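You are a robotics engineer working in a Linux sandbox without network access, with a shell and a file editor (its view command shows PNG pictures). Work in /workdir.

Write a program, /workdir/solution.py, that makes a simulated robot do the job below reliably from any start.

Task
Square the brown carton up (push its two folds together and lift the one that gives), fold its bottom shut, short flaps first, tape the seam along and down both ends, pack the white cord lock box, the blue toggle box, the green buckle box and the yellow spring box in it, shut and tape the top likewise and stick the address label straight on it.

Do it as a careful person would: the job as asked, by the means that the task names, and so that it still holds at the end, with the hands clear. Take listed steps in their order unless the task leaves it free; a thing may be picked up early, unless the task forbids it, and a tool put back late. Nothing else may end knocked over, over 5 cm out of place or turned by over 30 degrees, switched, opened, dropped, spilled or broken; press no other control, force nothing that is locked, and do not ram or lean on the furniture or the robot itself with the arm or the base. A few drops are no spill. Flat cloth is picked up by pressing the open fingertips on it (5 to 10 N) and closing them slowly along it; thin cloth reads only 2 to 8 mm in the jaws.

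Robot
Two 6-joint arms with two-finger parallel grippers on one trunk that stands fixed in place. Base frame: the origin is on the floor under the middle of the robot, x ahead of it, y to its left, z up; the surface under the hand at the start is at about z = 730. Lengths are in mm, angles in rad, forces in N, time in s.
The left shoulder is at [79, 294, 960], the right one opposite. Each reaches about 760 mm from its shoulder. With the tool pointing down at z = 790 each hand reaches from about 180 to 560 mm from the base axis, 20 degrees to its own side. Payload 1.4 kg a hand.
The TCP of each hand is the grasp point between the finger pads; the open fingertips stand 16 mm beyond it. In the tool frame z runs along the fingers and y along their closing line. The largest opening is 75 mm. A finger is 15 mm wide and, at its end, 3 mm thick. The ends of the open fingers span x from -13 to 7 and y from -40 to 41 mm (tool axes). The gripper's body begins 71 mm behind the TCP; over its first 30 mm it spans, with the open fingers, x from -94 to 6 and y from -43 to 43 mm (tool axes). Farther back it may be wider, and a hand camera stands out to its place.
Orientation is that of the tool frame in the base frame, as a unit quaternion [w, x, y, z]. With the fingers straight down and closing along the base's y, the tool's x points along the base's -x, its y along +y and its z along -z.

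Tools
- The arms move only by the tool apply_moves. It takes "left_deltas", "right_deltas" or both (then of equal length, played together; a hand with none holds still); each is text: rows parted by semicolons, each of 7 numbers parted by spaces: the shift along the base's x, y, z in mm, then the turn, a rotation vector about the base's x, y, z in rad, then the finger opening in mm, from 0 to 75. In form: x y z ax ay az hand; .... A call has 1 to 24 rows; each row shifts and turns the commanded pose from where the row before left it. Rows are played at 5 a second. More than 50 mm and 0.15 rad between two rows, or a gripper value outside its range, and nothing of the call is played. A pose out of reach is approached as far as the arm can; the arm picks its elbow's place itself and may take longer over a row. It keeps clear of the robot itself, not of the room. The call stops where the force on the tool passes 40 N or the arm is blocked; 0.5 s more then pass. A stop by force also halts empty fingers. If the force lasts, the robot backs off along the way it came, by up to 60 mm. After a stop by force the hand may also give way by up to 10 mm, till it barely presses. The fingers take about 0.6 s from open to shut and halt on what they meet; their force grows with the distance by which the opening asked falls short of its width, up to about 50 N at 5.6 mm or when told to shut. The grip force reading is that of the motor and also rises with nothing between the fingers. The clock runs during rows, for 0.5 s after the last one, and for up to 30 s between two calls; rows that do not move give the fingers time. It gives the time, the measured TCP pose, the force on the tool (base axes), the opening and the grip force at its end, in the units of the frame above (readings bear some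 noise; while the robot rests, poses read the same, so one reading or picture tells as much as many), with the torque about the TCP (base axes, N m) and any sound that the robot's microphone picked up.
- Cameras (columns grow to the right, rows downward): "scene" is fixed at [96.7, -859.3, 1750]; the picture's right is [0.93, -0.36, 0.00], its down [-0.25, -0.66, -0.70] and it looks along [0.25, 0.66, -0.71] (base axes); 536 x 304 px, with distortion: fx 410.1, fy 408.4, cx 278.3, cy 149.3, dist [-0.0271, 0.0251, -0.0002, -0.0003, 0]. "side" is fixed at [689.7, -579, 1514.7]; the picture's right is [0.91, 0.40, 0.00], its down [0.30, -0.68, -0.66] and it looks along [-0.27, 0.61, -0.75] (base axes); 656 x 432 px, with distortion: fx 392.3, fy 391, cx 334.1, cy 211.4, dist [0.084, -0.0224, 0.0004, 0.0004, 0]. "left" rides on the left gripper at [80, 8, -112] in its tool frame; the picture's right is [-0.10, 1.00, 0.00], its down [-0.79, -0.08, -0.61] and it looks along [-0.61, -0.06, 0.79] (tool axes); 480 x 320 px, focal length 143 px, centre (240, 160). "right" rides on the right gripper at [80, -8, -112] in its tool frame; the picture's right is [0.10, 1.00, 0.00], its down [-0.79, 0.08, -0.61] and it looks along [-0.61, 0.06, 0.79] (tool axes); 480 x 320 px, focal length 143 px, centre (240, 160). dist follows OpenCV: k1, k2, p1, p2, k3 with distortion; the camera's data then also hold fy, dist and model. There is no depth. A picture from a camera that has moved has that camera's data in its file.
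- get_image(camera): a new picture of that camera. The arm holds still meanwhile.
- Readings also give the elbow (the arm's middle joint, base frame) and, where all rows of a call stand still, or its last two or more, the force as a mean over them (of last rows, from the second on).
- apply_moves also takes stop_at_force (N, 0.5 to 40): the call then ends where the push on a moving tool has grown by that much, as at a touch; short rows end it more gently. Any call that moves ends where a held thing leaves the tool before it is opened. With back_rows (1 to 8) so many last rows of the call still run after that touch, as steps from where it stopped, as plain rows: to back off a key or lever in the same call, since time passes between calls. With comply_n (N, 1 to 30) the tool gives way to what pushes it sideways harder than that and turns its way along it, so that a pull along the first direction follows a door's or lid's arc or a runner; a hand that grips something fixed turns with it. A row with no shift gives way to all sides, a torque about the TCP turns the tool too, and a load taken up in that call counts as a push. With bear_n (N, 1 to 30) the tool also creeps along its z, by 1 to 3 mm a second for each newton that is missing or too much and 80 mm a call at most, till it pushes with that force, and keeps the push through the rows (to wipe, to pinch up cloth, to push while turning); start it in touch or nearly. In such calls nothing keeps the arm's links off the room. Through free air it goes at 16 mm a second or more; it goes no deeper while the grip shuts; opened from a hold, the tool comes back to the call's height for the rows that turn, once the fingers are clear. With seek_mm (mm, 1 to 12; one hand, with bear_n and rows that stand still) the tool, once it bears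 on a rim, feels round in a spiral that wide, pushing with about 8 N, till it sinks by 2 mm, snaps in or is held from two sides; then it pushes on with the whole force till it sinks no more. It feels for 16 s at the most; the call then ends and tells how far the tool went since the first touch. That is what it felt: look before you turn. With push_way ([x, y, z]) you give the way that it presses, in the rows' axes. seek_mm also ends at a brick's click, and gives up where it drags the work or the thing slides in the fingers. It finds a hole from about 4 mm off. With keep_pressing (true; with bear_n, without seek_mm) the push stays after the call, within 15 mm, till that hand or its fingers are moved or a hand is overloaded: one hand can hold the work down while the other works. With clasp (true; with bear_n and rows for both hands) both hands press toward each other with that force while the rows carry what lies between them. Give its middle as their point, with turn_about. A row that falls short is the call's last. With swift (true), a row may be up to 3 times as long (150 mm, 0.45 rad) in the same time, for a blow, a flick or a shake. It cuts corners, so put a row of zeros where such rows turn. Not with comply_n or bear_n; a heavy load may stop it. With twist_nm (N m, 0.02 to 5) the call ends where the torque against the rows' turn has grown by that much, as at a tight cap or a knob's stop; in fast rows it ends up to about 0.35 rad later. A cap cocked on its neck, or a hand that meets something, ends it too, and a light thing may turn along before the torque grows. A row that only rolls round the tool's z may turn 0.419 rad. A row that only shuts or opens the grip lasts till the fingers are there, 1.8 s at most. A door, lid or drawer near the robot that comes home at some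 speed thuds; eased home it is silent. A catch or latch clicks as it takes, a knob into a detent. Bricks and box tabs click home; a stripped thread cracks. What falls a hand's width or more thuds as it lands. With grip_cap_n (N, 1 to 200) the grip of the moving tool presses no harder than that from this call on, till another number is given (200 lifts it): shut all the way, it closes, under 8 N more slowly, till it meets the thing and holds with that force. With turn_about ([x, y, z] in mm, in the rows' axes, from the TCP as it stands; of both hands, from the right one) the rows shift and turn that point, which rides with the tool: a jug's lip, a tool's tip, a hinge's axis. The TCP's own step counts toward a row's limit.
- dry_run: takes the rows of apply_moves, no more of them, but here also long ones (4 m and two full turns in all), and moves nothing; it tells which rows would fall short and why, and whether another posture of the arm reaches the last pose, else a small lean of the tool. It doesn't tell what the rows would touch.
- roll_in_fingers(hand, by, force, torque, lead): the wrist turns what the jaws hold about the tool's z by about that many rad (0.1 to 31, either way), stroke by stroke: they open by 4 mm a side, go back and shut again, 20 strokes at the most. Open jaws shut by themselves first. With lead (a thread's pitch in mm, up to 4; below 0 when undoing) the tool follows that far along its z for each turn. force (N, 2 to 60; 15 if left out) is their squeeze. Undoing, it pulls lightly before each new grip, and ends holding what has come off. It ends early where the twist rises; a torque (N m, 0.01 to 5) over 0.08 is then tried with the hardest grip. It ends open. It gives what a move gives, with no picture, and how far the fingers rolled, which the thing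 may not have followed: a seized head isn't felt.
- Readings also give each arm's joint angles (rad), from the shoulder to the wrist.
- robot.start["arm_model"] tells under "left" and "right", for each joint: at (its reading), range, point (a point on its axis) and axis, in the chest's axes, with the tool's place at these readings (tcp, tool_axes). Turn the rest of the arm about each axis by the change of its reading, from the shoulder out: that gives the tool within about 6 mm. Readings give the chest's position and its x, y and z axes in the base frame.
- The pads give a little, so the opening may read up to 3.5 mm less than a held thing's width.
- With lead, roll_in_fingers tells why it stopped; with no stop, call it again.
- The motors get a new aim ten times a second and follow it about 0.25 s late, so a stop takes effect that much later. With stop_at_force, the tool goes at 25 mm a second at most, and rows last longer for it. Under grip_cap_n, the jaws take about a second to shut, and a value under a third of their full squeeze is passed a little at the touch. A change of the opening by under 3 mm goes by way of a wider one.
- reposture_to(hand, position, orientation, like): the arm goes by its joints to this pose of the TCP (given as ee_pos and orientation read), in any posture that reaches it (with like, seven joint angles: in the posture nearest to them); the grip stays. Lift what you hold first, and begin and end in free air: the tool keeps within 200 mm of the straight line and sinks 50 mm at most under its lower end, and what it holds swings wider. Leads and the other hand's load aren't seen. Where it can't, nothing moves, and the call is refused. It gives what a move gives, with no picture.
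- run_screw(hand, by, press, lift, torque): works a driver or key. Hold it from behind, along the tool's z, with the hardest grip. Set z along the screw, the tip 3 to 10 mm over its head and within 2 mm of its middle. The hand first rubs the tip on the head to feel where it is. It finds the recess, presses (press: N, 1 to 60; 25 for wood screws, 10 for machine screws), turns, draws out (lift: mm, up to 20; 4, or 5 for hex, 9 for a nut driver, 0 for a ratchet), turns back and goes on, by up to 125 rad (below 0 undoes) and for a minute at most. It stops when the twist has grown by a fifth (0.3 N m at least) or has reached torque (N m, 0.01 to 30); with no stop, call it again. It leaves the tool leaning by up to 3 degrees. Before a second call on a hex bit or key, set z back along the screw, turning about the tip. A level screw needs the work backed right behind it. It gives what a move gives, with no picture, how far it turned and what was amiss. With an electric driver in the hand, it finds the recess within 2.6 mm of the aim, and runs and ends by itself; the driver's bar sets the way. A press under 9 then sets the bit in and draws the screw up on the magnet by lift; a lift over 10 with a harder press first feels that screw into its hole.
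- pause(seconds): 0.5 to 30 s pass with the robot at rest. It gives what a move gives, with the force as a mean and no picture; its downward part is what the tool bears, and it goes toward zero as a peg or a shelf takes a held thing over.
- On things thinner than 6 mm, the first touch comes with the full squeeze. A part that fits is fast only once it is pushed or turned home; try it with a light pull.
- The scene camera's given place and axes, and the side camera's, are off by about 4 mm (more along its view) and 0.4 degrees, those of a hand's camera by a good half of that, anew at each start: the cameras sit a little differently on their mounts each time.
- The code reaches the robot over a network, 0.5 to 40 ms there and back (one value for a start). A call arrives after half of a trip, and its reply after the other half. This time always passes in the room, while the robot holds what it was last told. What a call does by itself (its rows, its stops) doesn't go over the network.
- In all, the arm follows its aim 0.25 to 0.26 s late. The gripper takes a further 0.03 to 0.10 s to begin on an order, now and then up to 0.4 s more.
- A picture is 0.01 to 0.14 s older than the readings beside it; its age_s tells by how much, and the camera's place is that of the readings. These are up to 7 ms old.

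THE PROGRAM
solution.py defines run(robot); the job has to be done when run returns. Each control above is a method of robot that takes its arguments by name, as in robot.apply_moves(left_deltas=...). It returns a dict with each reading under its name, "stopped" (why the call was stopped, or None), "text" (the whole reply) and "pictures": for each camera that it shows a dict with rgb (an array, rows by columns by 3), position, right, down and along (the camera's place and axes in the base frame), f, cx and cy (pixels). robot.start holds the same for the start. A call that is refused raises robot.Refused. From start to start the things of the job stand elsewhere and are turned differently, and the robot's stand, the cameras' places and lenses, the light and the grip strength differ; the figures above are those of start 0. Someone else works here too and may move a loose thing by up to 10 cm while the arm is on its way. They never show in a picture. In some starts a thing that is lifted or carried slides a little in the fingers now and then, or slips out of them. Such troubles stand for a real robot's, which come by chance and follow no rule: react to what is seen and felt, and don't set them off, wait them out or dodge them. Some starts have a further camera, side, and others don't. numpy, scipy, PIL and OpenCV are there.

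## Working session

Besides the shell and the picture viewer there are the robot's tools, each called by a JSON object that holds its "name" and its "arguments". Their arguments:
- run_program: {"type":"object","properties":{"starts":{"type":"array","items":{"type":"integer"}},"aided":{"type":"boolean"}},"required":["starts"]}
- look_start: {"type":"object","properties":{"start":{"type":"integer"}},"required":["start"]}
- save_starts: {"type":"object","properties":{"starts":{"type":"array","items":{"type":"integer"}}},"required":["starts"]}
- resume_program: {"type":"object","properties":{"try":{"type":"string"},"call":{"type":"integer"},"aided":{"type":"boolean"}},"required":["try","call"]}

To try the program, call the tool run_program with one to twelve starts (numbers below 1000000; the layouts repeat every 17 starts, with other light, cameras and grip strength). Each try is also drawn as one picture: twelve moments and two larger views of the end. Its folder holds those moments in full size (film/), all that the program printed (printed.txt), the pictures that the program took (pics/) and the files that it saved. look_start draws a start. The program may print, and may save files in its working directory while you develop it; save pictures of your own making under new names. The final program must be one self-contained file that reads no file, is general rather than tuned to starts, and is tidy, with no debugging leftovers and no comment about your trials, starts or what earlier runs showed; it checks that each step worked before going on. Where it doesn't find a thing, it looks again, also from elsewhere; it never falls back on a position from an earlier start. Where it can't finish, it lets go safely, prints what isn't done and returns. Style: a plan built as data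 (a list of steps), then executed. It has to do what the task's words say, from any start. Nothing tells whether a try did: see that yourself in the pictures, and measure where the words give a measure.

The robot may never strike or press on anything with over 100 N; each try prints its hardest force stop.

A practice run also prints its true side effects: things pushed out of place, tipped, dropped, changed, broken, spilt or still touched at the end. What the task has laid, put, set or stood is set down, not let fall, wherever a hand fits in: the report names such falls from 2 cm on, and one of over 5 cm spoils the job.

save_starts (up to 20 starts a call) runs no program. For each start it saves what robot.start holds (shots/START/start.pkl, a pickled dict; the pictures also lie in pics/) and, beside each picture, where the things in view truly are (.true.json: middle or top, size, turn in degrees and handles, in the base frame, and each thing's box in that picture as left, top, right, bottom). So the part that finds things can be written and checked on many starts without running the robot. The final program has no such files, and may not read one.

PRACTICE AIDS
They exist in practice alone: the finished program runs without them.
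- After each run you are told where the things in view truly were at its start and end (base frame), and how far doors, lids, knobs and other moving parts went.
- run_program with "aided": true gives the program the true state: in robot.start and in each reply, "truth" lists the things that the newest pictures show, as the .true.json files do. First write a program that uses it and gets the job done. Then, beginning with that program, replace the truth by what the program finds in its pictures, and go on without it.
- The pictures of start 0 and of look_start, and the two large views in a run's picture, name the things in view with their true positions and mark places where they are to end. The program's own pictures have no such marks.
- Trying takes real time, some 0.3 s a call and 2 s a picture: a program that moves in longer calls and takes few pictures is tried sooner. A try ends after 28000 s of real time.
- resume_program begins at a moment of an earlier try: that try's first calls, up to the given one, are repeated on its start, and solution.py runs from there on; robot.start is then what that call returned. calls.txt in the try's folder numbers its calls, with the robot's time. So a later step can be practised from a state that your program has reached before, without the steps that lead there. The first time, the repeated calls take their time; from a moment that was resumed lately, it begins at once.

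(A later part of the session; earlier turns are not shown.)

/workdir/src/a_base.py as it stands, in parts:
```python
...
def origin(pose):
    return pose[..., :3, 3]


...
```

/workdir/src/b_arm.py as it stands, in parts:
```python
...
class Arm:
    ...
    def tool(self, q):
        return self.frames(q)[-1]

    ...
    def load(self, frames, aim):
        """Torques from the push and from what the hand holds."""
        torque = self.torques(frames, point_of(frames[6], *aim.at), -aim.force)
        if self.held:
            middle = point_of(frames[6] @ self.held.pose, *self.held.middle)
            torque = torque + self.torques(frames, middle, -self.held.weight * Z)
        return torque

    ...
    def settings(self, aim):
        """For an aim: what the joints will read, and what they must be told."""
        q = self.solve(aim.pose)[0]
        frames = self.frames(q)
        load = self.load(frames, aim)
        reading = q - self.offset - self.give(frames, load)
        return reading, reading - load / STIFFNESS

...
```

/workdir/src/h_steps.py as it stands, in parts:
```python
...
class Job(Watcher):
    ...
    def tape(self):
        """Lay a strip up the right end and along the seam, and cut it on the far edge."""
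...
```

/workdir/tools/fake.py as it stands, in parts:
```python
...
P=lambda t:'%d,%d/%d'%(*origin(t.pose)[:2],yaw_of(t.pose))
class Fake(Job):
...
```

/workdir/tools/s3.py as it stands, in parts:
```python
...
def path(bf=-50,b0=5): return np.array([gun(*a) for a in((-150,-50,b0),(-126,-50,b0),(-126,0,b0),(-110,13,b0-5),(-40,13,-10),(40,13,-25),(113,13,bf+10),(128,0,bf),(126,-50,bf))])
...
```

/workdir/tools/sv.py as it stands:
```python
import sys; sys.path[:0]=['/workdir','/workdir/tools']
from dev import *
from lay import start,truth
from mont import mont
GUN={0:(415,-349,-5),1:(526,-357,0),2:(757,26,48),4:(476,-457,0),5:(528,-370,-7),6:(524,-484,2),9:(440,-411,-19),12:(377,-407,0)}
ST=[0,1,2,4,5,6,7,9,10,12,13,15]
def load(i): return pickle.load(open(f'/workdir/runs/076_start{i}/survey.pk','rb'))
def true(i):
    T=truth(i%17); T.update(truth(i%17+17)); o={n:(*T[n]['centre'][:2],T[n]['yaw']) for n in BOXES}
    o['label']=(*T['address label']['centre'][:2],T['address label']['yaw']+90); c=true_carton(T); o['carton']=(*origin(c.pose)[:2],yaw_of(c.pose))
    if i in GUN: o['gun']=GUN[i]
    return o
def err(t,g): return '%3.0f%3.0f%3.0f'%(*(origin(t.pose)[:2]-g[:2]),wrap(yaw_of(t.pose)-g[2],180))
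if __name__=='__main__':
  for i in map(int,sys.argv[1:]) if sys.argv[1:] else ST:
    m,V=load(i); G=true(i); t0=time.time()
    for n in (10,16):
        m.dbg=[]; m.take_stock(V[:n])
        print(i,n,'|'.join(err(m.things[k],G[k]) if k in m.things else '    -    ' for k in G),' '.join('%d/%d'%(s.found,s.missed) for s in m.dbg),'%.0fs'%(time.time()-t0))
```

```bash
cd /workdir; tail -n +331 src/h_steps.py; cat src/i_plan.py
```

```text
            paths[hand] = [Aim(pose, 0, lift * Z - squeeze * wall[:3, 0])
                           for pose, wall, lift in zip(poses[hand][1:], clasped_walls(hand, way), bearing)]
        self.move({hand: [Aim(poses[hand][1])] + paths[hand][:2] for hand in HANDS}, SLOW)
        self.move({hand: paths[hand][2:-2] for hand in HANDS}, 12)
        self.things["carton"] = way[-1].tidied()
        self.move({hand: [*paths[hand][-2:], Aim(poses[hand][-2]), Aim(poses[hand][-1])] for hand in HANDS}, SLOW)

    # -- Squaring up ---------------------------------------------------------

    def diagonal(self, carton, angle):
        """The direction from the right fold to the left one."""
        return bed_of(carton)[:3, :3] @ unit(-origin(right_fold(angle)))

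    def open_carton(self):
        """Push the two folds together and lift the right one."""
        carton = self.see("carton")
        angles = [angle for angle, _ in OPENING]
        left, right = self.approach("carton", self.stop_poses(carton, angles), self.lift_poses(carton))
        carton = self.things["carton"]
        pushes = [push * self.diagonal(carton, angle) for angle, push in OPENING]
        paths = {"left": [Aim(pose, 0, -0.8 * push * vec(1, 1, 0) - 6 * Z) for pose, push in zip(left[1:], pushes)],
                 "right": [Aim(pose, 0, push + min(angle / 6, 3) * Z)
                           for pose, push, angle in zip(right[2:], pushes, angles)]}
        self.set_stop(left, [Aim(pose) for pose in right[:2]])
        for k in range(len(OPENING)):
            self.move({hand: paths[hand][k:k + 1] for hand in HANDS}, SLOW, dwell=2)
            self.peek("opening")
            gave = self.lag("right") @ carton.pose[:3, 0] < 22
            if not gave:
                break
        self.wait(6)
        self.move({"left": [Aim(left[k + 1], 0, -3 * Z)],
                   "right": [Aim(pose) for pose in right[k + 2:-5 if gave else 1:-1]]}, SLOW)
        self.things["carton"] = carton.opened(25 if gave else 2)
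        along = carton.pose[:3, 0]
        self.nudge({"left": 10 * along + 15 * Z, "right": -25 * along}, SLOW)
        self.nudge({"left": 30 * Z, "right": 50 * Z})

    def set_stop(self, poses, right):
        """Stand the left fingers on the table, while the right hand goes through some aims."""
        self.move({"left": [Aim(poses[0]), Aim(moved(poses[1], 20 * Z))], "right": right[:1]}, SLOW, dwell=1)
        self.settle("left")
        self.move({"left": [Aim(poses[1]), Aim(poses[1], 0, -6 * Z)], "right": right[1:]}, SLOW, dwell=1)

    def overbend_carton(self):
        """Take the risen fold well past square, so that it springs back to square."""
        carton = self.see("carton")
        angles = np.linspace(carton.skew + 90, OVERBEND[0], 6)
        left, right = self.approach("carton", self.stop_poses(carton, angles), self.hook_poses(carton, angles))
        along = carton.pose[:3, 0]
        self.set_stop(left, [Aim(pose, OPEN) for pose in right[:2]])
        self.move({"left": [Aim(pose, 0, -3 * along - 5 * Z) for pose in left[1:]],
                   "right": [Aim(pose, OPEN, 2 * along) for pose in right[2:-len(OVERBEND)]]}, SLOW)
        self.peek("hooked")
        bearing = [Aim(pose, OPEN, -4 * Z, vec(0, OPEN / 2, TIP)) for pose in right[-len(OVERBEND):]]
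        self.move({"right": bearing[:1], "left": [Aim(left[-1])]}, SLOW)
        self.nudge({"left": 25 * along + 15 * Z}, SLOW)
        self.things["carton"] = carton.opened(OVERBEND[0])
        self.park("left")
        self.peek("left off")
        self.move({"right": bearing[1:]}, SLOW)
        self.wait(3)
        self.peek("over")
        self.move({"right": [Aim(aim.pose, OPEN) for aim in bearing[-2::-1]]}, SLOW)
        self.nudge({"right": 60 * Z})
        self.things["carton"] = carton.opened(90)

    # -- Folding -------------------------------------------------------------

    def fold_short_flaps(self, packed):
        carton = self.see("carton")
        most = {"left": 180, "right": ON_STACK if packed else 180}
        choices = [self.short_flap_poses(hand, carton, most[hand]) for hand in HANDS]
        paths = {}
        poses = dict(zip(HANDS, self.approach("carton", *choices)))
        for hand in HANDS:
            angles = np.minimum(SHORT_FOLD, most[hand])
            pushes = np.where(angles < SHORT_FOLD, 8, np.where(angles > 0, SHORT_PUSH, 1))
            paths[hand] = [Aim(pose, 0, -push * carton.flap(OWN_END[hand], angle)[:3, 0])
                           for pose, angle, push in zip(poses[hand], angles, pushes)][1:]
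        self.move(paths, 10)
        self.wait(CREASE_TIME)
        self.peek("short held")
        self.move({hand: [Aim(pose) for pose in poses[hand][-2:1:-1]] for hand in HANDS}, 10)
        self.things["carton"] = carton.folded({0: 92, 2: 58 if packed else 92})

    def fold_long_flap(self, side, packed):
        carton = self.see("carton")
        hand, push, hold = self.long_flap_poses(carton, side, packed)
        helper, (push, hold) = OTHER[hand], self.approach("carton", push, hold)
        down, backing = (-15 * Z, 0.4) if packed else (np.zeros(3), 1)
        self.move({hand: [Aim(push[1])], helper: [Aim(hold[1]), Aim(hold[1], 0, down)]}, SLOW)

        def round_crease(pose):
            x, _, z = point_of(inv(carton.flap(side, 0)) @ pose @ inv(AT_TIP)).T
            return np.arctan2(-x, z)

        def bear(angle, slope):
            k, share = divmod(np.interp(angle, LONG_FOLD, np.linspace(0, len(push) - 1.001, len(push))), 1)
            force = long_push(carton, side, slope, strength)
            self.move({hand: [Aim(blend(*push[int(k):][:2], share), 0, force)],
                       helper: [Aim(hold[1], 0, down - backing * force * vec(1, 1, 0))]}, SLOW, dwell=1)
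            pose = moved(self.arms[hand].pose(), self.lag(helper) * vec(1, 1, 0))
            return np.interp(round_crease(pose), round_crease(push), LONG_FOLD)

        carton, strength, angle = self.things["carton"], LONG_PUSH, 0
        for _ in range(12):
            before, angle = angle, bear(angle + 18, angle + 12)
            strength = np.clip(strength + (before + 16 - angle) / 8, LONG_PUSH - 2, LONG_PUSH + 7)
            self.peek("fold %.0f %.1f" % (angle, strength))
            if angle > 80:
                break
        strength += 1
        if bear(90, angle + 8) < 76:
            self.peek("failed")
            raise Trouble("the long flap does not fold")
        self.wait(CREASE_TIME)
        self.peek("long held")
        self.move({helper: [Aim(hold[1]), Aim(hold[0])]}, SLOW)
        self.move({hand: [Aim(pose) for pose in push[:-6:-1]]}, SLOW)
        self.things["carton"] = carton.folded({0: 90, 2: 90, side: 53})

    # -- Taping --------------------------------------------------------------

    def lay_gun_ready(self):
        return self.lay_ready("gun", lambda place: self.pick_poses("right", "gun", TAPING_GRIP[None], GUN_GAP, 0, [place]))

    def tape(self):
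        """Lay a strip up the right end and along the seam, and cut it on the far edge."""
        right = self.arms["right"]
        carton = self.see("carton")
        self.pick("gun", self.lay_gun_ready())
        straddle = self.approach("carton", *self.taping_poses(carton, right.held))[1]
        sprung = self.things["carton"]

        def roll(place, push=(0, 0), off=(0, 0, 0)):
            return Aim(gun_on(carton, *np.add(STROKE[place], off)) @ inv(right.held.pose), 0,
                       push[0] * carton.pose[:3, 0] + push[1] * Z, point_of(right.held.pose, *ROLLER))

        hold = -(HOLD_PUSH + 5 * (not sprung.taped[0].any())) * Z - 2 * sprung.pose[:3, 0]
        self.move({"left": [Aim(moved(straddle[1], 30 * Z), OPEN), Aim(moved(straddle[1], 15 * Z), OPEN, -10 * Z),
                            Aim(straddle[1], OPEN, hold)]}, SLOW, dwell=2)
        carton = self.confirm("carton", sprung.shut())
        self.things["carton"] = sprung.at(carton.pose)
        if carton.flaps[0].min() < 80 or apart(carton.pose, sprung.pose)[0] > 14:
            raise Trouble("the flaps are not held down")
        self.see_held("right")
        self.move({"right": [roll("before")]}, SLOW, dwell=1)
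        self.settle("right")
        self.move({"right": [roll("start")]}, 6)
        self.steer("right", [roll("start", (4.8, 0)), roll("rise", (4.8, 0), (0, -22, 0)), roll("rise", (4.5, 0))])
        self.move({"right": [roll("rise", off=(-3, 0, 0)), roll("rise", off=(-5, 20, 0)),
                             roll("on", off=(-16, 9, 0)), roll("on", off=(0, 8, 0))]}, 6, dwell=1)
        self.settle("right")
        trim = self.steer("right", [roll("on", (0, -3)), roll("on", (0, -6.5)),
                                    roll("tacked", (0, -6.5), (-35, 0, 0)), roll("tacked", (0, -6.5))])
        self.peek("tacked")
        self.move({"left": [Aim(straddle[1], OPEN), Aim(straddle[0], OPEN)]}, SLOW)
        self.park("left")
        self.steer("right", [roll("off", (0, -6.5), (-45 * k, 0, 3 * k)) for k in (2, 1, 0)], trim)
        self.move({"right": [roll("off", (1, -1), (12, 0, -10)), roll("cut", (0, -1), (0, 12, 0)), roll("cut", (0, -2))]}, 6)
        self.peek("cut")
        self.move({"right": [roll("cut"), roll("cut", off=(10, 70, 10))]}, SLOW)
        self.things["carton"] = carton
        self.put("right", right.held.rest)
        if self.tape_shows():
            self.things["carton"].taped[0, OWN_END["right"]] = True

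    # -- Packing -------------------------------------------------------------

    def next_box(self, carton):
        """The first box that can be laid ready for packing, and the poses for that."""
        for name in sorted(set(BOXES) & set(self.things), key=BOXES.index):
            with contextlib.suppress(NoRoom):
                return name, self.lay_ready(name, functools.partial(self.packing_poses, carton, len(self.packed), name))
        raise NoRoom("no box can be taken")

    def pack(self):
        name, choice = self.next_box(self.see("carton"))
        self.pick(name, choice)
        arm = self.arms["left"]
        way = choice.poses[2:] @ arm.held.pose
        self.travel("left", choice.poses[2])
        self.see_held("left")
        distance, angle = apart(way[0] @ inv(arm.held.pose), choice.poses[2])
        if distance > 14 or angle > 12:
            raise Trouble(f"the {name} has slid in the fingers")
        way, = self.approach("carton", choice._replace(poses=way @ inv(arm.held.pose)))
        self.move({"left": [Aim(pose) for pose in way]}, 10, dwell=1)
        self.peek("in")
        if norm(self.lag("left")) > 14:
            self.move({"left": [Aim(pose) for pose in way[::-1]]}, 10)
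            raise Trouble(f"the {name} does not go in")
        box, arm.held = arm.held.at(way[-1] @ arm.held.pose), None
        self.packed.append(name)
        carton = self.things["carton"]
        carton.weight, carton.middle = carton.weight + 0.8, np.mean(SLOTS[:len(self.packed)], 0)[0] * X
        self.grip("left", BOX_GAP)
        self.move({"left": [Aim(pose, BOX_GAP) for pose in way[-2::-1]]})
        self.peek("packed", name, self.track(name, box, self.views_of(box)), self.views_of(box))

    # -- The label -----------------------------------------------------------

    def take_label(self, hold):
        hand, arm = hold.hand, self.arms[hold.hand]
        poses, = self.approach("label", hold._replace(gap=LABEL_GAP))
        self.move({hand: [Aim(pose, LABEL_GAP) for pose in poses[:2]]}, SLOW, dwell=1)
        self.settle(hand)
        self.grip(hand, 0)
        label = self.things.pop("label")
        arm.held = label.at(inv(poses[1]) @ label.pose, name="label")
        self.move({hand: [Aim(poses[2])]}, 5)

    def stick_label(self):
        carton = self.see("carton")
        if "label" in self.things:
            self.see("label")
            self.label_hold = self.label_poses(carton), carton.pose
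            self.take_label(self.label_hold[0][0])
        (hold, press, goal), planned = self.label_hold
        hand, helper, arm = hold.hand, press.hand, self.arms[hold.hand]
        over, on, off = self.approach("carton", hold._replace(poses=carton.pose @ inv(planned) @ hold.poses[3:]))[0]
        self.move({hand: [Aim(on), Aim(on, 0, -1.5 * Z)]}, 6)
        label, pressing = arm.held.at(self.things["carton"].pose @ goal), on @ inv(hold.poses[4]) @ press.poses
        along = label.pose[:3, 0]

        def dab(place):
            pose = moved(pressing[1], (place - 5) * along)
            return [Aim(moved(pose, 25 * Z)), Aim(pose), Aim(pose, 0, -11 * Z)]

        self.travel(helper, moved(pressing[0], LABEL_THIRD * along), 0)
        self.peek("laid", "label", self.track("label", label, self.views_of(label)), self.views_of(label))
        self.move({helper: dab(LABEL_THIRD)}, SLOW, dwell=3)
        self.move({helper: dab(LABEL_THIRD)[::-1] + dab(5)}, SLOW, dwell=3)
        arm.held = None
        self.move({hand: [Aim(moved(on, 6 * Z), 12)]}, dwell=3)
        self.move({hand: [Aim(off, 12)]}, 4)
        self.nudge({hand: 20 * Z - 50 * along})
        self.move({helper: dab(5)[::-1] + dab(-LABEL_THIRD)}, SLOW, dwell=3)
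        self.move({helper: dab(-LABEL_THIRD)[::-1]}, SLOW)
        self.things["stuck label"] = label.at(moved(label.pose, -2.5 * Z))

    def return_gun(self):
        """Lay the gun where it was found, or as near to that as can be."""
        home = self.gun_home.pose
        self.set_upright("gun")
        if apart(self.see("gun").pose, home)[0] > 20:
            self.relocate("gun", ideal=(*origin(home)[:2], yaw_of(home)))

    # -- Checks --------------------------------------------------------------

    def is_open(self, angle):
        return self.see("carton").skew + 90 > angle

    def stands(self, *ends):
        return self.see("carton").upper_end() in ends

    def is_folded(self, *sides):
        return self.see("carton").flaps[0, sides].min() > 35

    def has_strips(self, count):
        return self.things["carton"].taped[0].sum() >= count

    def is_turned(self):
        return self.see("carton").taped[0, OWN_END["left"]]

    def is_packed(self, count):
        return len(self.packed) >= count

    def is_labelled(self):
        if "stuck label" not in self.things:
            return False
        place = inv(self.see("carton").pose) @ self.see("stuck label").pose
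        return abs(wrap(yaw_of(place), 180)) < 6 and (abs(origin(place)[:2]) < (50, 40)).all()


# ---------------------------------------------------------------------------
# The plan
# ---------------------------------------------------------------------------

# A step brings the carton to its station, does its action and makes its check.
# If that goes wrong, it is tried again with other poses.
Step = collections.namedtuple("Step", "what station action check", defaults=(None,))
call = operator.methodcaller
TRIES = 6


def shutting(end, station, packed):
    """The steps that fold an end of the carton shut and tape it."""
    return [
        Step(f"fold the short {end} flaps", station, call("fold_short_flaps", packed), call("is_folded", *SHORT_SIDES)),
        Step(f"fold the far {end} flap", station, call("fold_long_flap", FAR, packed), call("is_folded", FAR)),
        Step(f"fold the near {end} flap", station, call("fold_long_flap", NEAR, False), call("is_folded", NEAR)),
        Step("lay the tape gun ready", ASIDE, call("lay_gun_ready")),
        Step(f"tape the {end} from one end", TAPING, call("tape"), call("has_strips", 1)),
        Step("turn the carton round", HALF_TURNED, call("move_carton", TURNED), call("is_turned")),
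        Step(f"tape the {end} from the other end", TAPING, call("tape"), call("has_strips", 2)),
    ]


PLAN = [
    Step("find the things", None, call("get_ready")),
    Step("open the flat carton", SQUARING, call("open_carton"), call("is_open", 12)),
    Step("square the carton up", None, call("overbend_carton"), call("is_open", 82)),
    Step("stand the carton bottom up", None, call("tumble", FOLDING, "bottom"), call("stands", "bottom")),
    *shutting("bottom", FOLDING, packed=False),
    Step("lay the carton on its side", TUMBLING, call("tumble", TUMBLING, "top"), call("stands", None, "top")),
    Step("stand the carton top up", None, call("tumble", FILLING, "top"), call("stands", "top")),
    *[Step(f"pack box {count} of 4", FILLING, call("pack"), call("is_packed", count)) for count in (1, 2, 3, 4)],
    *shutting("top", CLOSING, packed=True),
    Step("stick the address label on", LABELLING, call("stick_label"), call("is_labelled")),
    Step("put the tape gun back", None, call("return_gun")),
    Step("take the hands away", None, call("stand_clear")),
]


def perform(job, step):
    """Do a step of the plan. Tells whether it worked."""
    job.begin_step()
    for tries in range(TRIES):
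        try:
            job.set_down()
            if tries and step.check and step.check(job):
                return True
            if step.station and not any(arm.held for arm in job.arms.values()):
                job.place_carton(step.station)
            step.action(job)
            if not step.check or step.check(job):
                return True
            raise Trouble("not yet as it should be")
        except Exception as trouble:
            print(f"{step.what}: {trouble}")
            job.think_again(trouble)
                job.recover()
    return False


def run(robot):
    job = Job(robot)
    for number, step in enumerate(PLAN):
        if not perform(job, step):
            print("Not done:", "; ".join(later.what for later in PLAN[number:]))
            return
    print("The carton is packed, taped and labelled.")
```

```bash
cd /workdir; cat dev.py; cat solution.py; cat tools/lh tools/lg; ls tools
```

```text
"""development harness: loads src/*.py into one namespace, counts calls, saves/resumes state"""
import glob,pickle,sys,time,types,os
sys.path[:0]=['/workdir','/workdir/tools']
S=types.ModuleType('core'); sys.modules['core']=S
for f in sorted(glob.glob(os.environ.get('SRC','/workdir/src')+'/*.py')): exec(compile(open(f).read(),f,'exec'),S.__dict__)
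from core import *
import lib0
Thing.core=Thing.falls=(); Thing.shaken=False; Mover.slipped=None
np.set_printoptions(precision=1,suppress=True,linewidth=200)
def log(*a):
    with open('log.txt','a') as f: print(*a,file=f)
class Tap:
    def __init__(s,r,n=0): s.r=r; s.n=n; s.start=r.start; s.Refused=r.Refused; s.truth=r.start.get('truth',[]); s.pics=0; s.t0=time.time(); s.limit=1e9
    def __getattr__(s,k):
        f=getattr(s.r,k)
        def g(**kw):
            if time.time()-s.t0>s.limit: raise Quit('time')
            try: r=f(**kw)
            except s.Refused as e: log('  !! refused',s.n,k,str(e)[:200]); raise
            s.n+=1
            if k=='get_image': s.truth=r.get('truth',[]); s.pics+=1
            else:
                for l in r['text'].split('\n'):
                    if l and not l.startswith(('left_','right_','chest','t:')) and 'joints allow' not in l and 'stops so far' not in l: log('  !!',s.n,l[:200])
            return r
        return g
class Quit(BaseException): pass
def TT(m): return {t['name'].replace('brown carton ',''):t for t in m.robot.truth}
def true_carton(T):
    o,R,th,fl,e=lib0.carton_from_truth(T); P=np.eye(4); P[:3,:3]=R; P[:3,3]=o+R@vec(-75*cos(th),1.75+75*sin(th),0)
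    c=Carton(P,th-90); c.flaps=np.array([[fl.get(k+e,np.nan) for k in 'lbrf'] for e in 'tb'])
    if R[2,2]<-.7: c.pose=P@turn('x',180); c.skew=-c.skew; c.flaps=c.flaps[::-1][:,[0,3,2,1]]
    if abs(R[2,2])>.7 and c.pose[1,0]<0: c.pose=c.pose@turn('z',180); c.flaps=np.roll(c.flaps,2,1)
    return c
def rundir(run,start): return '/workdir/runs/%03d_start%d'%(int(run),int(start))
def slim(v):
    w=copy.copy(v); w.lens={k:x for k,x in v.lens.items() if k!='rgb'}; w.rgb=w.colours=None; w.png=cv2.imencode('.png',np.ascontiguousarray(v.lens['rgb'],np.uint8))[1]; return w
def fat(w,d):
    pass
    w.lens['rgb']=cv2.imdecode(w.png,1) if hasattr(w,'png') else cv2.imread(picfile(d,int(w.file[:3])))[:,:,::-1].copy(); w.rgb=cv2.GaussianBlur(w.lens['rgb'],(0,0),.7); w.colours=w.sort_colours(); return w
def dump(m,file,**more):
    w=copy.copy(m); w.robot=None; w.views={}; w.seen=set(); w.reply={k:v for k,v in m.reply.items() if k not in('arm_model','truth')}
    pickle.dump(dict(m=w,truth=m.robot.truth,n=m.robot.n,**more),open(file,'wb'))
def look(run,start,n):
    """a logged look: dict with m, views, name, sighting, truth"""
    d=rundir(run,start); o=pickle.load(open(sorted(glob.glob('%s/v%03d*.pk'%(d,int(n))))[0] if str(n).isdigit() else '%s/v%s.pk'%(d,n),'rb')); o['views']=[fat(v,d) for v in o['views']]; o['T']={t['name'].replace('brown carton ',''):t for t in o['truth']}; return o
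PP=lambda t:'%.0f,%.0f/%.0f'%(*origin(t.pose)[:2],yaw_of(t.pose))
def cstr(c): return PP(c)+' sk%.0f %s'%(c.skew,c.flaps[0].round())+(' tilt %.0f'%np.degrees(np.arccos(min(1,c.pose[2,2]))) if .05<c.pose[2,2]<.999 else ' lies'*bool(c.lies()))
def tcarton(m):
    try: return true_carton(TT(m))
    except Exception: return None
def gun_truth(m):
    g=TT(m).get('red tape gun'); a=m.arms['right']
    if not g or not a.held or a.held.name!='gun': return None
    c,R=lib0.gun_from_truth(g,(a.pose()@a.held.pose)[:3,:3]); P=shift(*c); P[:3,:3]=R; return P
class Dev(Job):
    SNAP=()
    def view_of(m,name,picture):
        v=super().view_of(name,picture); v.file='%03d_%s'%(m.robot.n,name); return v
    def peek(m,note,name=None,s=None,views=None):
        head='#%d %.0fs %s'%(m.robot.n,m.reply['t'],note)
        if name is None:
            txt=' '.join('%s%s%s'%(h[0].upper(),-m.lag(h).round(),np.round(m.reply[h+'_wrist_force'])) for h in HANDS)
            if note in m.SNAP:
                m.robot.get_image(camera='side' if 'side' in m.cams else 'scene'); c=tcarton(m); txt+=' true '+cstr(c) if c else ''
                if c and (P:=gun_truth(m)) is not None: P=inv(c.pose)@P; txt+=' roller %s swing %.0f axis %s'%((point_of(P,*ROLLER)-TOP*Z).round(),np.degrees(np.arcsin(-P[0,0])),(P[:3,2]*57.3).round())
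            return log(head,txt)
        dump(m,'v%03d%s.pk'%(m.robot.n,name[:3]+note[0]),views=[slim(v) for v in views],name=name,sighting=s)
        if note=='tape': return log(head,(s*10).round())
        t=TT(m).get({'gun':'red tape gun','label':'address label','stuck label':'address label'}.get(getattr(s.thing,'name',name),getattr(s.thing,'name',name)))
        txt='%s %d/%d d%.1f %s '%(name.split()[0],s.found,s.missed,s.doubt,''.join(v.file.split('_')[1][0] for v in views))
        if name=='carton':
            c=tcarton(m); txt+=cstr(s.thing)
            if c: txt+=' err %s %.1f sk%.0f fl%s'%((origin(s.thing.pose)-origin(c.pose)).round(),wrap(yaw_of(s.thing.pose)-yaw_of(c.pose),180),c.skew,c.flaps[0].round())+(' TILT' if .05<c.pose[2,2]<.999 else '')
        else:
            txt+=PP(s.thing)
            if t: txt+=' err %s %.1f'%((origin(s.thing.pose)-t['centre']).round(),wrap(yaw_of(s.thing.pose)-t['yaw']-90*('label' in t['name']),180))+(' tilt %d'%t['tilt'] if t['tilt'] else '')
        log(head,txt)
    def restart(m,h):
        a=m.arms[h]
        if a.command is not None: log('  !! %d stop %s trail %.0fmm %.0fdeg F%s push %s'%(m.robot.n,h,*apart(a.command,m.read_pose(h)),np.round(m.reply[h+'_wrist_force']),a.aim.force.round()))
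        super().restart(h)
    def recover(m):
        try: super().recover()
        except Exception: import traceback; log(traceback.format_exc()); raise
    def put(m,h,pose): log('#%d put'%m.robot.n,m.arms[h].held.name.split()[0],PP(m.arms[h].held.at(pose))); super().put(h,pose)
    def drag(m,n,way,c): log('#%d drag'%m.robot.n,n,PP(way[-1]),[round(x.merit) for x in c]); super().drag(n,way,c)
    def clasp(m,n,way,c): log('#%d clasp'%m.robot.n,PP(way[-1]),[round(x.merit) for x in c]); super().clasp(n,way,c)
def drive(robot,last=99,troubles=3,minutes=60,resume=None,snap=(),first=None):
    """run the plan with logging; resume=(run,start,step)"""
    cv2.setNumThreads(1); Dev.SNAP=snap; k0=0; count=[0]
    if resume:
        o=pickle.load(open('%s/step%02d.pk'%(rundir(*resume[:2]),resume[2]),'rb')); m=o['m']; m.robot=Tap(robot,o['n']); k0=resume[2]
    else: m=Dev(Tap(robot)); m.cams=list(robot.start['pictures'])
    m.robot.limit=minutes*60
    def say(*a):
        if sys.exc_info()[0] and not issubclass(sys.exc_info()[0],Trouble): import traceback; log(traceback.format_exc())
        log('#%d TROUBLE'%m.robot.n,*a); count[0]+=1
        if count[0]>=troubles: raise Quit('troubles')
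    S.print=say
    try:
        if first: first(m)
        for k in range(k0,min(last+1,len(PLAN))):
            log('== %d %s #%d %.0fs real %.0f cpu %.0f'%(k,PLAN[k].what,m.robot.n,m.reply['t'],time.time()-m.robot.t0,time.process_time())); dump(m,'step%02d.pk'%k)
            if not perform(m,PLAN[k]): raise Quit('failed')
        k+=1; dump(m,'step%02d.pk'%k); end='done'
    except Quit as e: end=str(e)
    except Exception:
        import traceback; log(traceback.format_exc()); end=traceback.format_exc()[-300:]
    txt='END step %d %s #%d sim %.0f real %.0f cpu %.0f pics %d'%(k,end,m.robot.n,m.reply['t'],time.time()-m.robot.t0,time.process_time(),m.robot.pics); log(txt); print(txt)

def cam_pose(p):
    P=shift(*p['position']); P[:3,:3]=np.c_[p['right'],p['down'],p['along']]; return P
COL=np.array([(140,170,200),(170,130,80),(230,140,20),(255,0,0),(255,255,0),(0,200,0),(0,0,255),(255,255,255),(150,150,150),(30,30,30),(150,80,90)],np.uint8)
def draw(v,things,s=1.0,classes=False,reach=3):
    im=cv2.resize((COL[v.colours] if classes else v.lens['rgb'])[:,:,::-1],None,fx=s,fy=s,interpolation=cv2.INTER_CUBIC).copy()
    cv2.drawContours(im,cv2.findContours(cv2.resize(np.isfinite(v.screen).astype(np.uint8),im.shape[1::-1],interpolation=0),cv2.RETR_LIST,cv2.CHAIN_APPROX_NONE)[0],-1,(255,0,255),1)
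    for t in things:
        for col,bl in t.looks():
            E=edge_points(bl)[:,0]; mm=v.match(col,bl,getattr(v,'scr',[])+t.solid().blocks(),[],reach); v.rim=mm.expected
            for u in v.project(E[getattr(v,'rim',slice(None))]): cv2.circle(im,tuple(((u+.5)*s-.5).round().astype(int).tolist()),1,(0,0,255),-1)
            for u in v.project(E[mm.index]): cv2.circle(im,tuple(((u+.5)*s-.5).round().astype(int).tolist()),1,(0,255,0),-1)
    return im[::-1,::-1].copy() if v.camera.arm else im
def zoom(v,things,centre,half,classes=False,size=300,reach=3):
    c=v.project(np.array([centre],float))[0]; r=max(12,half*v.focal[0]/((centre-origin(v.pose))@v.pose[:3,2])); s=size/2/r
    im=draw(v,things,s,classes,reach)
    if v.camera.arm: im=im[::-1,::-1]
    im[[0,-1]]=im[:,[0,-1]]=0; im=cv2.getRectSubPix(np.ascontiguousarray(im),(size,size),tuple(((c+.5)*s).tolist()))
    return im[::-1,::-1].copy() if v.camera.arm else im
def picfile(d,n):
    """the runner's file of the picture taken by call n"""
    calls=[int(l.split()[0]) for l in open(d+'/calls.txt') if 'get_image' in l]; F=sorted((f for f in glob.glob(d+'/pics/*.png') if not os.path.basename(f).startswith('000')),key=lambda f:int(os.path.basename(f).split('_')[0]))
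    return F[calls.index(n)-len(calls)]
import os; os.environ['OMP_NUM_THREADS']=os.environ['OPENBLAS_NUM_THREADS']='1'
import sys; sys.path.insert(0,'/workdir')
from dev import *
def run(robot): drive(robot,troubles=7,minutes=56,snap=('failed','cut','long held'))
#!/bin/bash
# lh run start from to [exclude pattern]: very compact log
/workdir/tools/lg $1 $2 . $3 $4 | grep -vE "${5:-steer|confirm (gun|blue|yellow|green|white)|see gun}" | sed -E 's/confirm carton/cc/; s/see carton/sc/; s/ real .*//; s/ d[0-9.]+ / /; s/ \[90 90 90 90\]//; s/; the commanded pose.*//' | cut -c1-150
#!/bin/bash
# lg run start pattern [from to]
awk -v a=${4:-0} -v b=${5:-99999} '{ if (match($0,/#[0-9]+|!! [0-9]+/)) { s=substr($0,RSTART,RLENGTH); gsub(/[^0-9]/,"",s); n=s+0 } if (n>=a && n<=b) print }' /workdir/runs/$(printf %03d $1)_start$2/log.txt | grep -E "${3:-.}" | grep -v 'heard: rip' | cut -c1-190 | sed -E 's/ +/ /g; s/\.([] ])/\1/g; s/\[ /[/g; s/-0([] ])/0\1/g; s/^(#[0-9]+) [0-9]+s/\1/; s/ (fl)?\[(0|nan|-?[12]) (0|nan|-?[12]) (0|nan|-?[12]) (0|nan|-?[12])\]//g'
__pycache__
all.sh
ask.py
ba.py
ba2.py
ba3.py
ba4.py
ba5.py
ba6.py
ba7.py
bt.py
build.py
bv.py
cal4.py
ed.py
fake.py
full4.py
lay.py
lg
lh
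lv.py
map.py
mm.py
mont.py
pc.py
pv.py
ray.py
reg.py
s10.py
s11.py
s2.py
s3.py
s4.py
s5.py
s6.py
s7.py
s8.py
s9.py
srch.py
sv.py
t1.py
```

```bash
cd /workdir; tools/lh 79 0 40 330 | head -120
```

```text
== 1 open the flat carton #41 83s
#41 sc 153/3 lrs 386,-101/109 sk-88 lies err [2 1 0] -0.0 sk-88
#41 see white 51/5 lrs 334,215/29 err [2 3 0] -0.1
#53 put white 380,420/-0
 !! 55 stopped in row 10 (left hand): the held thing left the tool
 !! 55 stop left trail 20mm 1deg F[1 0 0] push [0 0 0]
#55 TROUBLE open the flat carton: the arm stopped (stopped in row 10 (left hand): the held thing left the tool
#65 see white 44/7 lrs 384,422/-1 err [5 4 0] -0.6
#70 see white 68/11 slrs 382,423/0 err [3 5 0] -0.3
#75 see white 43/5 slrs 381,423/0 err [2 5 0] -0.2
#75 sc 124/1 rs 386,-102/109 sk-88 lies err [2 -1 0] 0.2 sk-88
#75 drag carton 420,-45/110 [30, 30]
#81 cc 141/1 lrs 385,-100/109 sk-88 lies err [1 2 0] -0.1 sk-88
#89 sc 147/0 lrs 418,-48/109 sk-88 lies err [2 1 0] -0.0 sk-88
#95 cc 113/4 lrs 420,-49/108 sk-88 lies err [3 0 0] -0.6 sk-88
#101 opening L[-4 -1 0][-2 7 8] R[0 -2 -1][5 -8 2]
#102 opening L[-3 -1 0][-5 11 10] R[-2 -3 -4][4 -11 0]
#103 opening L[-3 0 1][-5 15 10] R[0 -1 0][5 -17 0]
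#104 opening L[-4 0 0][-7 20 9] R[1 0 3][6 -20 2]
#105 opening L[-4 1 -1][-9 23 11] R[4 3 7][8 -25 3]
#106 opening L[-4 1 -1][-8 23 11] R[3 3 7][8 -24 4]
#107 opening L[-3 1 0][-7 17 10] R[2 7 13][6 -17 5]
#108 opening L[-3 0 0][-4 10 12] R[0 5 6][3 -9 3]
#109 opening L[-3 -1 1][-4 6 12] R[-1 4 6][2 -6 2]
#110 opening L[-3 -1 1][-3 5 11] R[-1 2 8][0 -3 2]
#111 opening L[-3 -1 1][-3 4 10] R[-1 3 9][-2 -3 1]
#119 sc 97/5 lrs 414,-34/109 sk-61 lies err [2 2 0] -0.0 sk-61
== 2 square the carton up #119 222s
#125 cc 144/8 lrs 413,-34/109 sk-61 lies err [1 1 1] -0.0 sk-61
#131 hooked L[-2 -1 1][0 3 6] R[-2 5 3][-1 -2 1]
#134 left off L[0 -1 0][0 0 0] R[-4 0 -7][1 1 6]
#136 over L[0 0 0][0 -1 -1] R[8 -18 11][1 -5 11]
#142 sc 175/17 lrs 386,58/109 sk1 lies err [2 2 0] 0.1 sk0
== 3 stand the carton bottom up #142 261s
#142 clasp 400,-10/115 [5, 4]
#149 cc 153/25 lrs 384,58/109 sk0 [-1 -1 -1 3] lies err [1 2 0] 0.0 sk0
#156 sc 170/9 lrs 401,-9/116 sk3 err [2 3 0] 0.0 sk3
== 4 fold the short bottom flaps #156 317s
#162 cc 179/8 lrs 402,-10/116 sk3 [-3 -1 -2 -3] err [3 2 0] -0.2 sk3
#164 short held L[-3 7 1][3 -4 4] R[-4 -2 -1][-1 5 6]
#169 sc 189/2 lrs 400,-8/117 sk3 [92 -2 92 -3] err [2 2 0] -0.1 sk3 fl[104 -1 104 -2]
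== 5 fold the far bottom flap #169 350s
#176 cc 110/13 lrs 400,-8/116 sk2 [92 -3 92 -1] err [2 2 0] -0.4 sk3 fl[104 -1 104 -2]
#178 fold 15 8.1 L[2 4 -6][8 5 3] R[1 -1 -6][-8 -5 0]
#179 fold 17 9.9 L[15 7 -2][10 5 4] R[1 -1 -6][-10 -6 2]
#180 fold 18 11.8 L[17 8 -2][11 6 5] R[0 -2 -6][-10 -6 1]
 !! 181 stopped in row 2 (right hand): the arm was blocked (hand on something outside)
 !! 181 stop left trail 61mm 15deg F[0 0 3] push [-9 -5 -6]
 !! 181 stop right trail 86mm 17deg F[0 0 0] push [9 5 0]
#181 TROUBLE fold the far bottom flap: the arm stopped (stopped in row 2 (right hand): the arm was blocked (hand on something outside)
#194 sc 158/8 lrs 418,-10/116 sk2 [92 -3 92 24] err [1 2 0] 0.2 sk2 fl[100 1 98 nan]
#200 cc 160/6 lrs 418,-9/116 sk2 [92 -1 92 23] err [1 3 0] -0.1 sk2 fl[100 1 98 24]
#202 fold 57 6.0 L[-29 -13 -5][3 0 3] R[23 4 17][-2 -1 -1]
#203 fold 87 6.0 L[-9 -2 -11][2 0 3] R[15 4 12][-1 1 0]
#205 long held L[-7 1 -5][-1 2 8] R[4 2 3][0 0 1] true 438,-1/118 sk1 [100 1 98 91]
#212 sc 142/10 lrs 443,-1/118 sk2 [90 -1 90 52] err [2 2 0] 0.3 sk3 fl[100 1 98 54]
== 6 fold the near bottom flap #212 430s
#218 cc 147/4 lrs 443,-2/118 sk3 [90 1 90 53] err [2 1 0] -0.1 sk3 fl[100 1 98 54]
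#220 fold 26 6.7 L[-3 1 -6][8 3 -1] R[8 2 -4][-8 -4 1]
#221 fold 47 6.1 L[-2 1 -4][5 4 -1] R[-2 -2 -6][-6 -4 1]
#222 fold 63 6.1 L[-3 1 -6][3 1 -2] R[-6 -4 -1][-5 -2 5]
#223 fold 81 6.0 L[-2 1 -5][0 1 0] R[-7 -4 -1][-2 -2 6]
#225 long held L[-1 1 -4][0 0 -1] R[-7 -4 0][0 0 11] true 440,-4/118 sk2 [100 91 98 53]
#232 sc 131/2 lrs 445,0/118 sk2 [90 51 90 52] err [2 2 0] -0.0 sk3 fl[100 53 98 53]
== 7 lay the tape gun ready #232 467s
#241 put gun 390,-390/55
== 8 tape the bottom from one end #250 492s
#250 sc 80/6 lrs 445,0/118 sk4 [90 53 90 52] err [2 2 0] -0.0 sk3 fl[100 53 98 53]
 !! 265 stopped in row 5 (right hand): the arm was blocked
 !! 265 stop right trail 78mm 15deg F[1 0 -3] push [0 0 0]
#265 TROUBLE tape the bottom from one end: the arm stopped (stopped in row 5 (right hand): the arm was blocked
 !! 267 stopped in row 3 (right hand): the arm was blocked
 !! 267 stop left trail 3mm 0deg F[0 1 0] push [0 0 0]
 !! 267 stop right trail 53mm 9deg F[0 1 -4] push [0 0 0]
 !! 268 stopped in row 7 (right hand): the arm was blocked
 !! 268 stop left trail 13mm 2deg F[0 0 0] push [0 0 0]
 !! 268 stop right trail 53mm 9deg F[1 0 -4] push [0 0 0]
#270 put gun 388,-389/54
#283 sc 197/15 lrs 445,-0/118 sk3 [90 55 90 55] err [2 2 0] -0.0 sk3 fl[100 53 98 nan]
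 !! 295 stopped in row 24 (right hand): the arm was blocked
 !! 295 stop right trail 79mm 19deg F[0 -1 -4] push [0 0 0]
#295 TROUBLE tape the bottom from one end: the arm stopped (stopped in row 24 (right hand): the arm was blocked
 !! 298 stopped in row 7 (right hand): the arm was blocked
 !! 298 stop left trail 4mm 0deg F[0 1 1] push [0 0 0]
 !! 298 stop right trail 52mm 8deg F[0 -1 -4] push [0 0 0]
#300 put gun 392,-387/54
#313 sc 172/10 lrs 444,-1/118 sk3 [90 53 90 55] err [2 1 0] 0.0 sk3 fl[100 53 98 53]
 !! 327 stopped in row 4 (right hand): the arm was blocked
 !! 327 stop right trail 79mm 16deg F[0 0 -4] push [0 0 0]
#327 TROUBLE tape the bottom from one end: the arm stopped (stopped in row 4 (right hand): the arm was blocked
 !! 329 stopped in row 2 (right hand): the arm was blocked
 !! 329 stop left trail 2mm 1deg F[0 0 0] push [0 0 0]
 !! 329 stop right trail 52mm 10deg F[0 0 -4] push [0 0 0]
```

```bash
cd /workdir; sed -n 256,272p runs/079_start0/calls.txt | cut -c1-260; ls runs/079_start0 | tr '\n' ' ' | cut -c1-1500; tools/lg 79 0 . 250 300 | grep -v steer | head -40
```

```text
256 502.2 s get_image
257 503.7 s apply_moves
258 504.6 s apply_moves
259 505.6 s apply_moves
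260 506.5 s apply_moves
261 508.3 s apply_moves
262 510.2 s apply_moves
263 512.4 s apply_moves
264 517.9 s apply_moves
265 519.9 s apply_moves
266 521.5 s pause
267 523.1 s apply_moves
268 525.6 s apply_moves
269 530.4 s apply_moves
270 531.1 s reposture_to
271 536.6 s apply_moves
272 538.0 s apply_moves
calls.txt film film.png log.txt pics printed.txt solution.py step00.pk step01.pk step02.pk step03.pk step04.pk step05.pk step06.pk step07.pk step08.pk v041bluc.pk v041cars.pk v041grec.pk v041gunc.pk v041whic.pk v041whis.pk v041yelc.pk v047whic.pk v065whis.pk v070whis.pk v075bluc.pk v075cars.pk v075grec.pk v075gunc.pk v075whic.pk v075whis.pk v075yelc.pk v081carc.pk v089cars.pk v095carc.pk v119cars.pk v125carc.pk v142bluc.pk v142cars.pk v142grec.pk v142gunc.pk v142whic.pk v142yelc.pk v149carc.pk v156cars.pk v162carc.pk v169cars.pk v176carc.pk v194cars.pk v200carc.pk v212cars.pk v218carc.pk v232cars.pk v232guns.pk v237gunc.pk v250cars.pk v250guns.pk v256gunc.pk v283cars.pk v283guns.pk v288gunc.pk v313cars.pk v313guns.pk v319gunc.pk v346bluc.pk v346cars.pk v346grec.pk v346gunc.pk v346whic.pk v346yelc.pk v352carc.pk v359cars.pk v359guns.pk v365gunc.pk v378carc.pk v382carc.pk v383righ.pk v423cars.pk v423guns.pk v428gunc.pk v441carc.pk v445carc.pk 
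#250 see gun 34/6 d1.7 lrs 391,-381/55 err [3 7 0] 0.5
== 8 tape the bottom from one end #250 492s real 684 cpu 117
#250 see carton 80/6 d1.2 lrs 445,0/118 sk4 [90 53 90 52] err [2 2 0] -0.0 sk3 fl[100 53 98 53]
#256 confirm gun 60/5 d0.7 lrs 388,-389/54 err [0 -1 0] -0.5
 !! 265 stopped in row 5 (right hand): the arm was blocked; the commanded pose is now the measured one
 !! 265 stop right trail 78mm 15deg F[1 0 -3] push [0 0 0]
#265 TROUBLE tape the bottom from one end: the arm stopped (stopped in row 5 (right hand): the arm was blocked; the commanded pose is now the measured one)
 !! 267 stopped in row 3 (right hand): the arm was blocked; the commanded pose is now the measured one
 !! 267 stop left trail 3mm 0deg F[0 1 0] push [0 0 0]
 !! 267 stop right trail 53mm 9deg F[0 1 -4] push [0 0 0]
 !! 268 stopped in row 7 (right hand): the arm was blocked; the commanded pose is now the measured one
 !! 268 stop left trail 13mm 2deg F[0 0 0] push [0 0 0]
 !! 268 stop right trail 53mm 9deg F[1 0 -4] push [0 0 0]
#270 put gun 388,-389/54
#283 see carton 197/15 d0.8 lrs 445,-0/118 sk3 [90 55 90 55] err [2 2 0] -0.0 sk3 fl[100 53 98 nan]
#283 see gun 188/26 d0.7 lrs 395,-385/54 err [3 1 0] -0.0
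#288 confirm gun 68/12 d0.7 lrs 392,-387/54 err [0 -1 0] -0.4
 !! 295 stopped in row 24 (right hand): the arm was blocked; the commanded pose is now the measured one
 !! 295 stop right trail 79mm 19deg F[0 -1 -4] push [0 0 0]
#295 TROUBLE tape the bottom from one end: the arm stopped (stopped in row 24 (right hand): the arm was blocked; the commanded pose is now the measured one)
 !! 298 stopped in row 7 (right hand): the arm was blocked; the commanded pose is now the measured one
 !! 298 stop left trail 4mm 0deg F[0 1 1] push [0 0 0]
 !! 298 stop right trail 52mm 8deg F[0 -1 -4] push [0 0 0]
#300 put gun 392,-387/54
```

```bash
cd /workdir; cat tools/fake.py; cat tools/all.sh; cat tools/lv.py; cat tools/pc.py
```

```text
"""dry test of the job's logic with an ideal robot and ideal sight: fake.py layouts..."""
import sys; sys.path[:0]=['/workdir','/workdir/tools']
import dev; from dev import *
from lay import start,truth
from sv import true,load,ST
def send(m,commands,**o):
    for h,rows in commands.items():
        a=m.arms[h]; a.command=rows[-1][0]; a.reading=a.settings(a.aim)[0]; g=rows[-1][1]
        m.reply[h+'_finger_gap']=g or getattr(m,'width',30)*(not m.reply[h+'_finger_gap']<15)
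    m.rows=getattr(m,'rows',0)+len(rows)+2.5
GUNS={3:(480,-380,0),8:(420,-380,0),11:(470,-340,0),14:(570,-340,0),16:(470,-370,0),15:(150,-560,-45)}
def layout(i):
    f='/tmp/lay%d.pk'%i
    if not os.path.exists(f):
        if i in ST: m,V=load(i); m.take_stock(V[:10]); m.take_stock(V)
        else:
            class R: start=start(i)
            m=Watcher(R); V=m.first_look(); m.take_stock(V)
        G=true(i); G.setdefault('gun',GUNS.get(i))
        for n,t in SMALL_THINGS.items():
            if n not in m.things: print('guess',i,n); g=G[n]; m.record(n,t.at(spot(g[0],g[1],t.pose[2,3],g[2] if n in('gun','label') else wrap(g[2],180))))
        pickle.dump({n:t.pose for n,t in m.things.items()},open(f,'wb'))
    return pickle.load(open(f,'rb'))
P=lambda t:'%d,%d/%d'%(*origin(t.pose)[:2],yaw_of(t.pose))
class Fake(Job):
    send=send; anchor=wait=peek=see_held=track=views_of=lambda *a:0; tape_shows=lambda m:True
    def see(m,n): return m.things[n]
    def confirm(m,n,e=None): m.things[n]=e or m.things[n]; return m.things[n]
    def survey(m):
        K={**SMALL_THINGS,'carton':make_flat_carton(),'table':make_table(),'stand':make_stand()}
        for n,p in m.lay.items():
            if n in K: m.record(n,K[n].at(p))
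    def put(m,h,pose):
        t=m.arms[h].held
        if pose is not t.rest: print(' %s>%s'%(t.name[:3],P(t.at(pose))),end='')
        super().put(h,pose)
    def pick(m,n,c): m.width=HANDLING[n].sizes[abs(c.poses[1][:3,1]@m.things[n].pose[:3,:3]).argmax()]; super().pick(n,c)
    def drag(m,n,way,c): print(' drag-%s>%s'%(n[:3],P(way[-1])),end=''); super().drag(n,way,c)
    def clasp(m,n,way,c): print(' >%s'%P(way[-1]),end=''); super().clasp(n,way,c)
    def reach(m,*c):
        if min(x.merit for x in c)<3: print(' (merit %.0f)'%min(x.merit for x in c),end='')
        super().reach(*c)
def make(i):
    class R: start=start(i); Refused=ZeroDivisionError
    m=Fake(R); m.lay=layout(i); return m
if __name__=='__main__':
    S.TRIES=2
    for i in map(int,sys.argv[1:]):
        m=make(i); t0=time.time(); print('LAYOUT',i,end=':')
        for k in range(len(PLAN)):
            t1=time.time(); print('' if k%5 else ' [%d]'%k,end=''); r=m.robot; m.robot=None; m.views={}; pickle.dump(m,open('/tmp/f%d_%d.pk'%(i,k),'wb')); m.robot=r
            if not perform(m,PLAN[k]): print('FAILED',k); break
            if time.time()-t1>10: print(' {%d: %.0fs}'%(k,time.time()-t1),end='')
        print(' cpu %.0f sim %.0f'%(time.time()-t0,getattr(m,'rows',0)/5),flush=True)
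#!/bin/bash
# dry run of the given layouts, two at a time
export OMP_NUM_THREADS=1; cd /workdir
echo ${@:-$(seq 0 16)} | tr ' ' '\n' | xargs -P2 -I{} sh -c 'timeout ${T:-200} python -u tools/fake.py {} > /tmp/fake{}.txt 2>&1'
for i in ${@:-$(seq 0 16)}; do cut -c1-900 /tmp/fake$i.txt | tail -6; done
"""lv.py half [c] run:start:look ... -> the views of logged looks with the fitted outline"""
import sys; sys.path[:0]=['/workdir','/workdir/tools']
from dev import *
from mont import mont
ims=[]; L=[]; last=[None]*3; C='c' in sys.argv; RE='r' in sys.argv
for a in sys.argv[2+C+RE:]:
    p=a.split(':'); cams=(p+['lrs'])[3]; p=[x or l for x,l in zip(p,last)]; last=p
    o=look(*p); t=getattr(o['sighting'],'thing',None) or o['m'].things['carton']
    if RE:
        m=o['m']; n=o['name']
        if n in SMALL_THINGS: m.things[n]=SMALL_THINGS[n].at(m.things[n].pose)
        x=m.sighting(n,m.things[n],o['views']); t=x.thing; print(a,x[1:])
    for v in o['views']:
        v.scr=o['m'].screens((o['name'],'feeder'*(o['name']=='label')))
        if v.file[4] in cams:
            for c in range(1+C): ims.append(zoom(v,[t],origin(t.pose),float(sys.argv[1]),c,330)); L.append(p[1]+':'+v.file)
mont(ims,'/workdir/v/m.png',4,1.0,L)
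"""pc.py half run:start:call:x,y,z ... -> crops of the runner's pictures"""
import sys,json; sys.path[:0]=['/workdir','/workdir/tools']
from dev import *
from pv import crop
from mont import mont
ims=[]; L=[]; last=[None]*4
for a in sys.argv[2:]:
    p=a.split(':'); p=[x or l for x,l in zip(p+['']*4,last)]; last=p
    f=picfile(rundir(*p[:2]),int(p[2])); c=json.load(open(f[:-3]+'json')); c['rgb']=cv2.imread(f)[:,:,::-1].copy()
    ims.append(crop(c,[float(v) for v in p[3].split(',')],float(sys.argv[1]),400)); L.append(':'.join(p[1:3]))
mont(ims,'/workdir/v/m.png',3 if len(ims)!=4 else 2,1.0,L)
```

```bash
cd /workdir; cat > /tmp/t1.py <<'E'
import sys; sys.path[:0]=['/workdir','/workdir/tools']
from fake import *
def trail(a,aim):
    r,t=a.settings(aim); return norm(origin(a.tool(r)-a.tool(t))), (t-r)
def tofake(o):
    m=o['m']; m.__class__=Fake
    class R: Refused=ZeroDivisionError
    m.robot=R; return m
for st,f in ((0,'v256gunc'),(7,'step08'),(4,'step08'),(6,'step08'),(10,'step08'),(11,'step08'),(13,'step08'),(16,'step08')):
    m=tofake(pickle.load(open('runs/079_start%d/%s.pk'%(st,f),'rb')))
    old=Fake.move; rec=[]
    def mv(m,paths,*a,**k):
        if 'right' in paths and m.arms['right'].held: rec.append([round(trail(m.arms['right'],x)[0]) for x in paths['right']])
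        return old(m,paths,*a,**k)
    Fake.move=mv
    try: m.tape()
    except Trouble as e: print(e)
    Fake.move=old
    print(st,P(m.things['carton']),rec[0],rec[1][::2],[max(r) for r in rec[2:]])
E
OMP_NUM_THREADS=1 python /tmp/t1.py
```

```text
0 444,0/118 [14] [15, 17, 19, 21, 23, 25, 28, 32, 36, 39, 42, 44, 47, 49] [48, 48, 48, 51, 51, 51, 18, 21, 22, 23, 24, 26, 28, 41, 50, 53, 14]
 (merit 3)7 399,34/100 [13] [13, 13, 14, 15, 17, 20, 23, 26, 29, 32, 34, 37, 40, 42, 43, 45, 45] [43, 42, 65, 66, 64, 43, 11, 23, 23, 23, 24, 26, 27, 35, 41, 39, 13]
 (merit 3)4 399,36/101 [13] [13, 14, 14, 16, 18, 20, 23, 26, 29, 32, 35, 38, 41, 43, 45, 46] [44, 43, 66, 66, 65, 44, 12, 24, 24, 24, 25, 27, 28, 36, 43, 42, 13]
6 396,33/101 [13] [13, 13, 14, 15, 17, 20, 22, 25, 28, 31, 34, 37, 40, 42, 44, 45, 46] [44, 43, 65, 66, 64, 43, 11, 23, 23, 23, 25, 26, 27, 35, 41, 42, 13]
 (merit 1)10 493,-99/66 [19] [19, 19, 20, 21, 23, 25, 27, 30, 32, 35, 37, 39, 41, 42, 42, 42, 41, 40, 38, 36, 34, 32] [30, 29, 65, 63, 60, 29, 6, 20, 19, 19, 21, 23, 24, 29, 33, 41, 19]
 (merit 3)11 393,34/100 [15] [16, 17, 19, 21, 23, 26, 29, 33, 35, 37, 39, 41, 42, 43, 44, 44] [43, 41, 66, 67, 64, 42, 11, 23, 23, 23, 24, 25, 27, 35, 40, 40, 15]
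13 370,31/99 [13] [13, 13, 13, 15, 16, 18, 21, 24, 26, 29, 32, 34, 36, 38, 40, 41, 42, 42] [41, 39, 65, 65, 63, 39, 9, 22, 22, 22, 23, 24, 26, 32, 37, 37, 13]
 (merit 3)16 397,30/98 [13] [13, 13, 14, 15, 17, 20, 22, 25, 28, 31, 34, 37, 39, 41, 42, 43, 44] [42, 41, 66, 66, 64, 41, 10, 23, 23, 22, 24, 25, 27, 34, 39, 38, 13]
```

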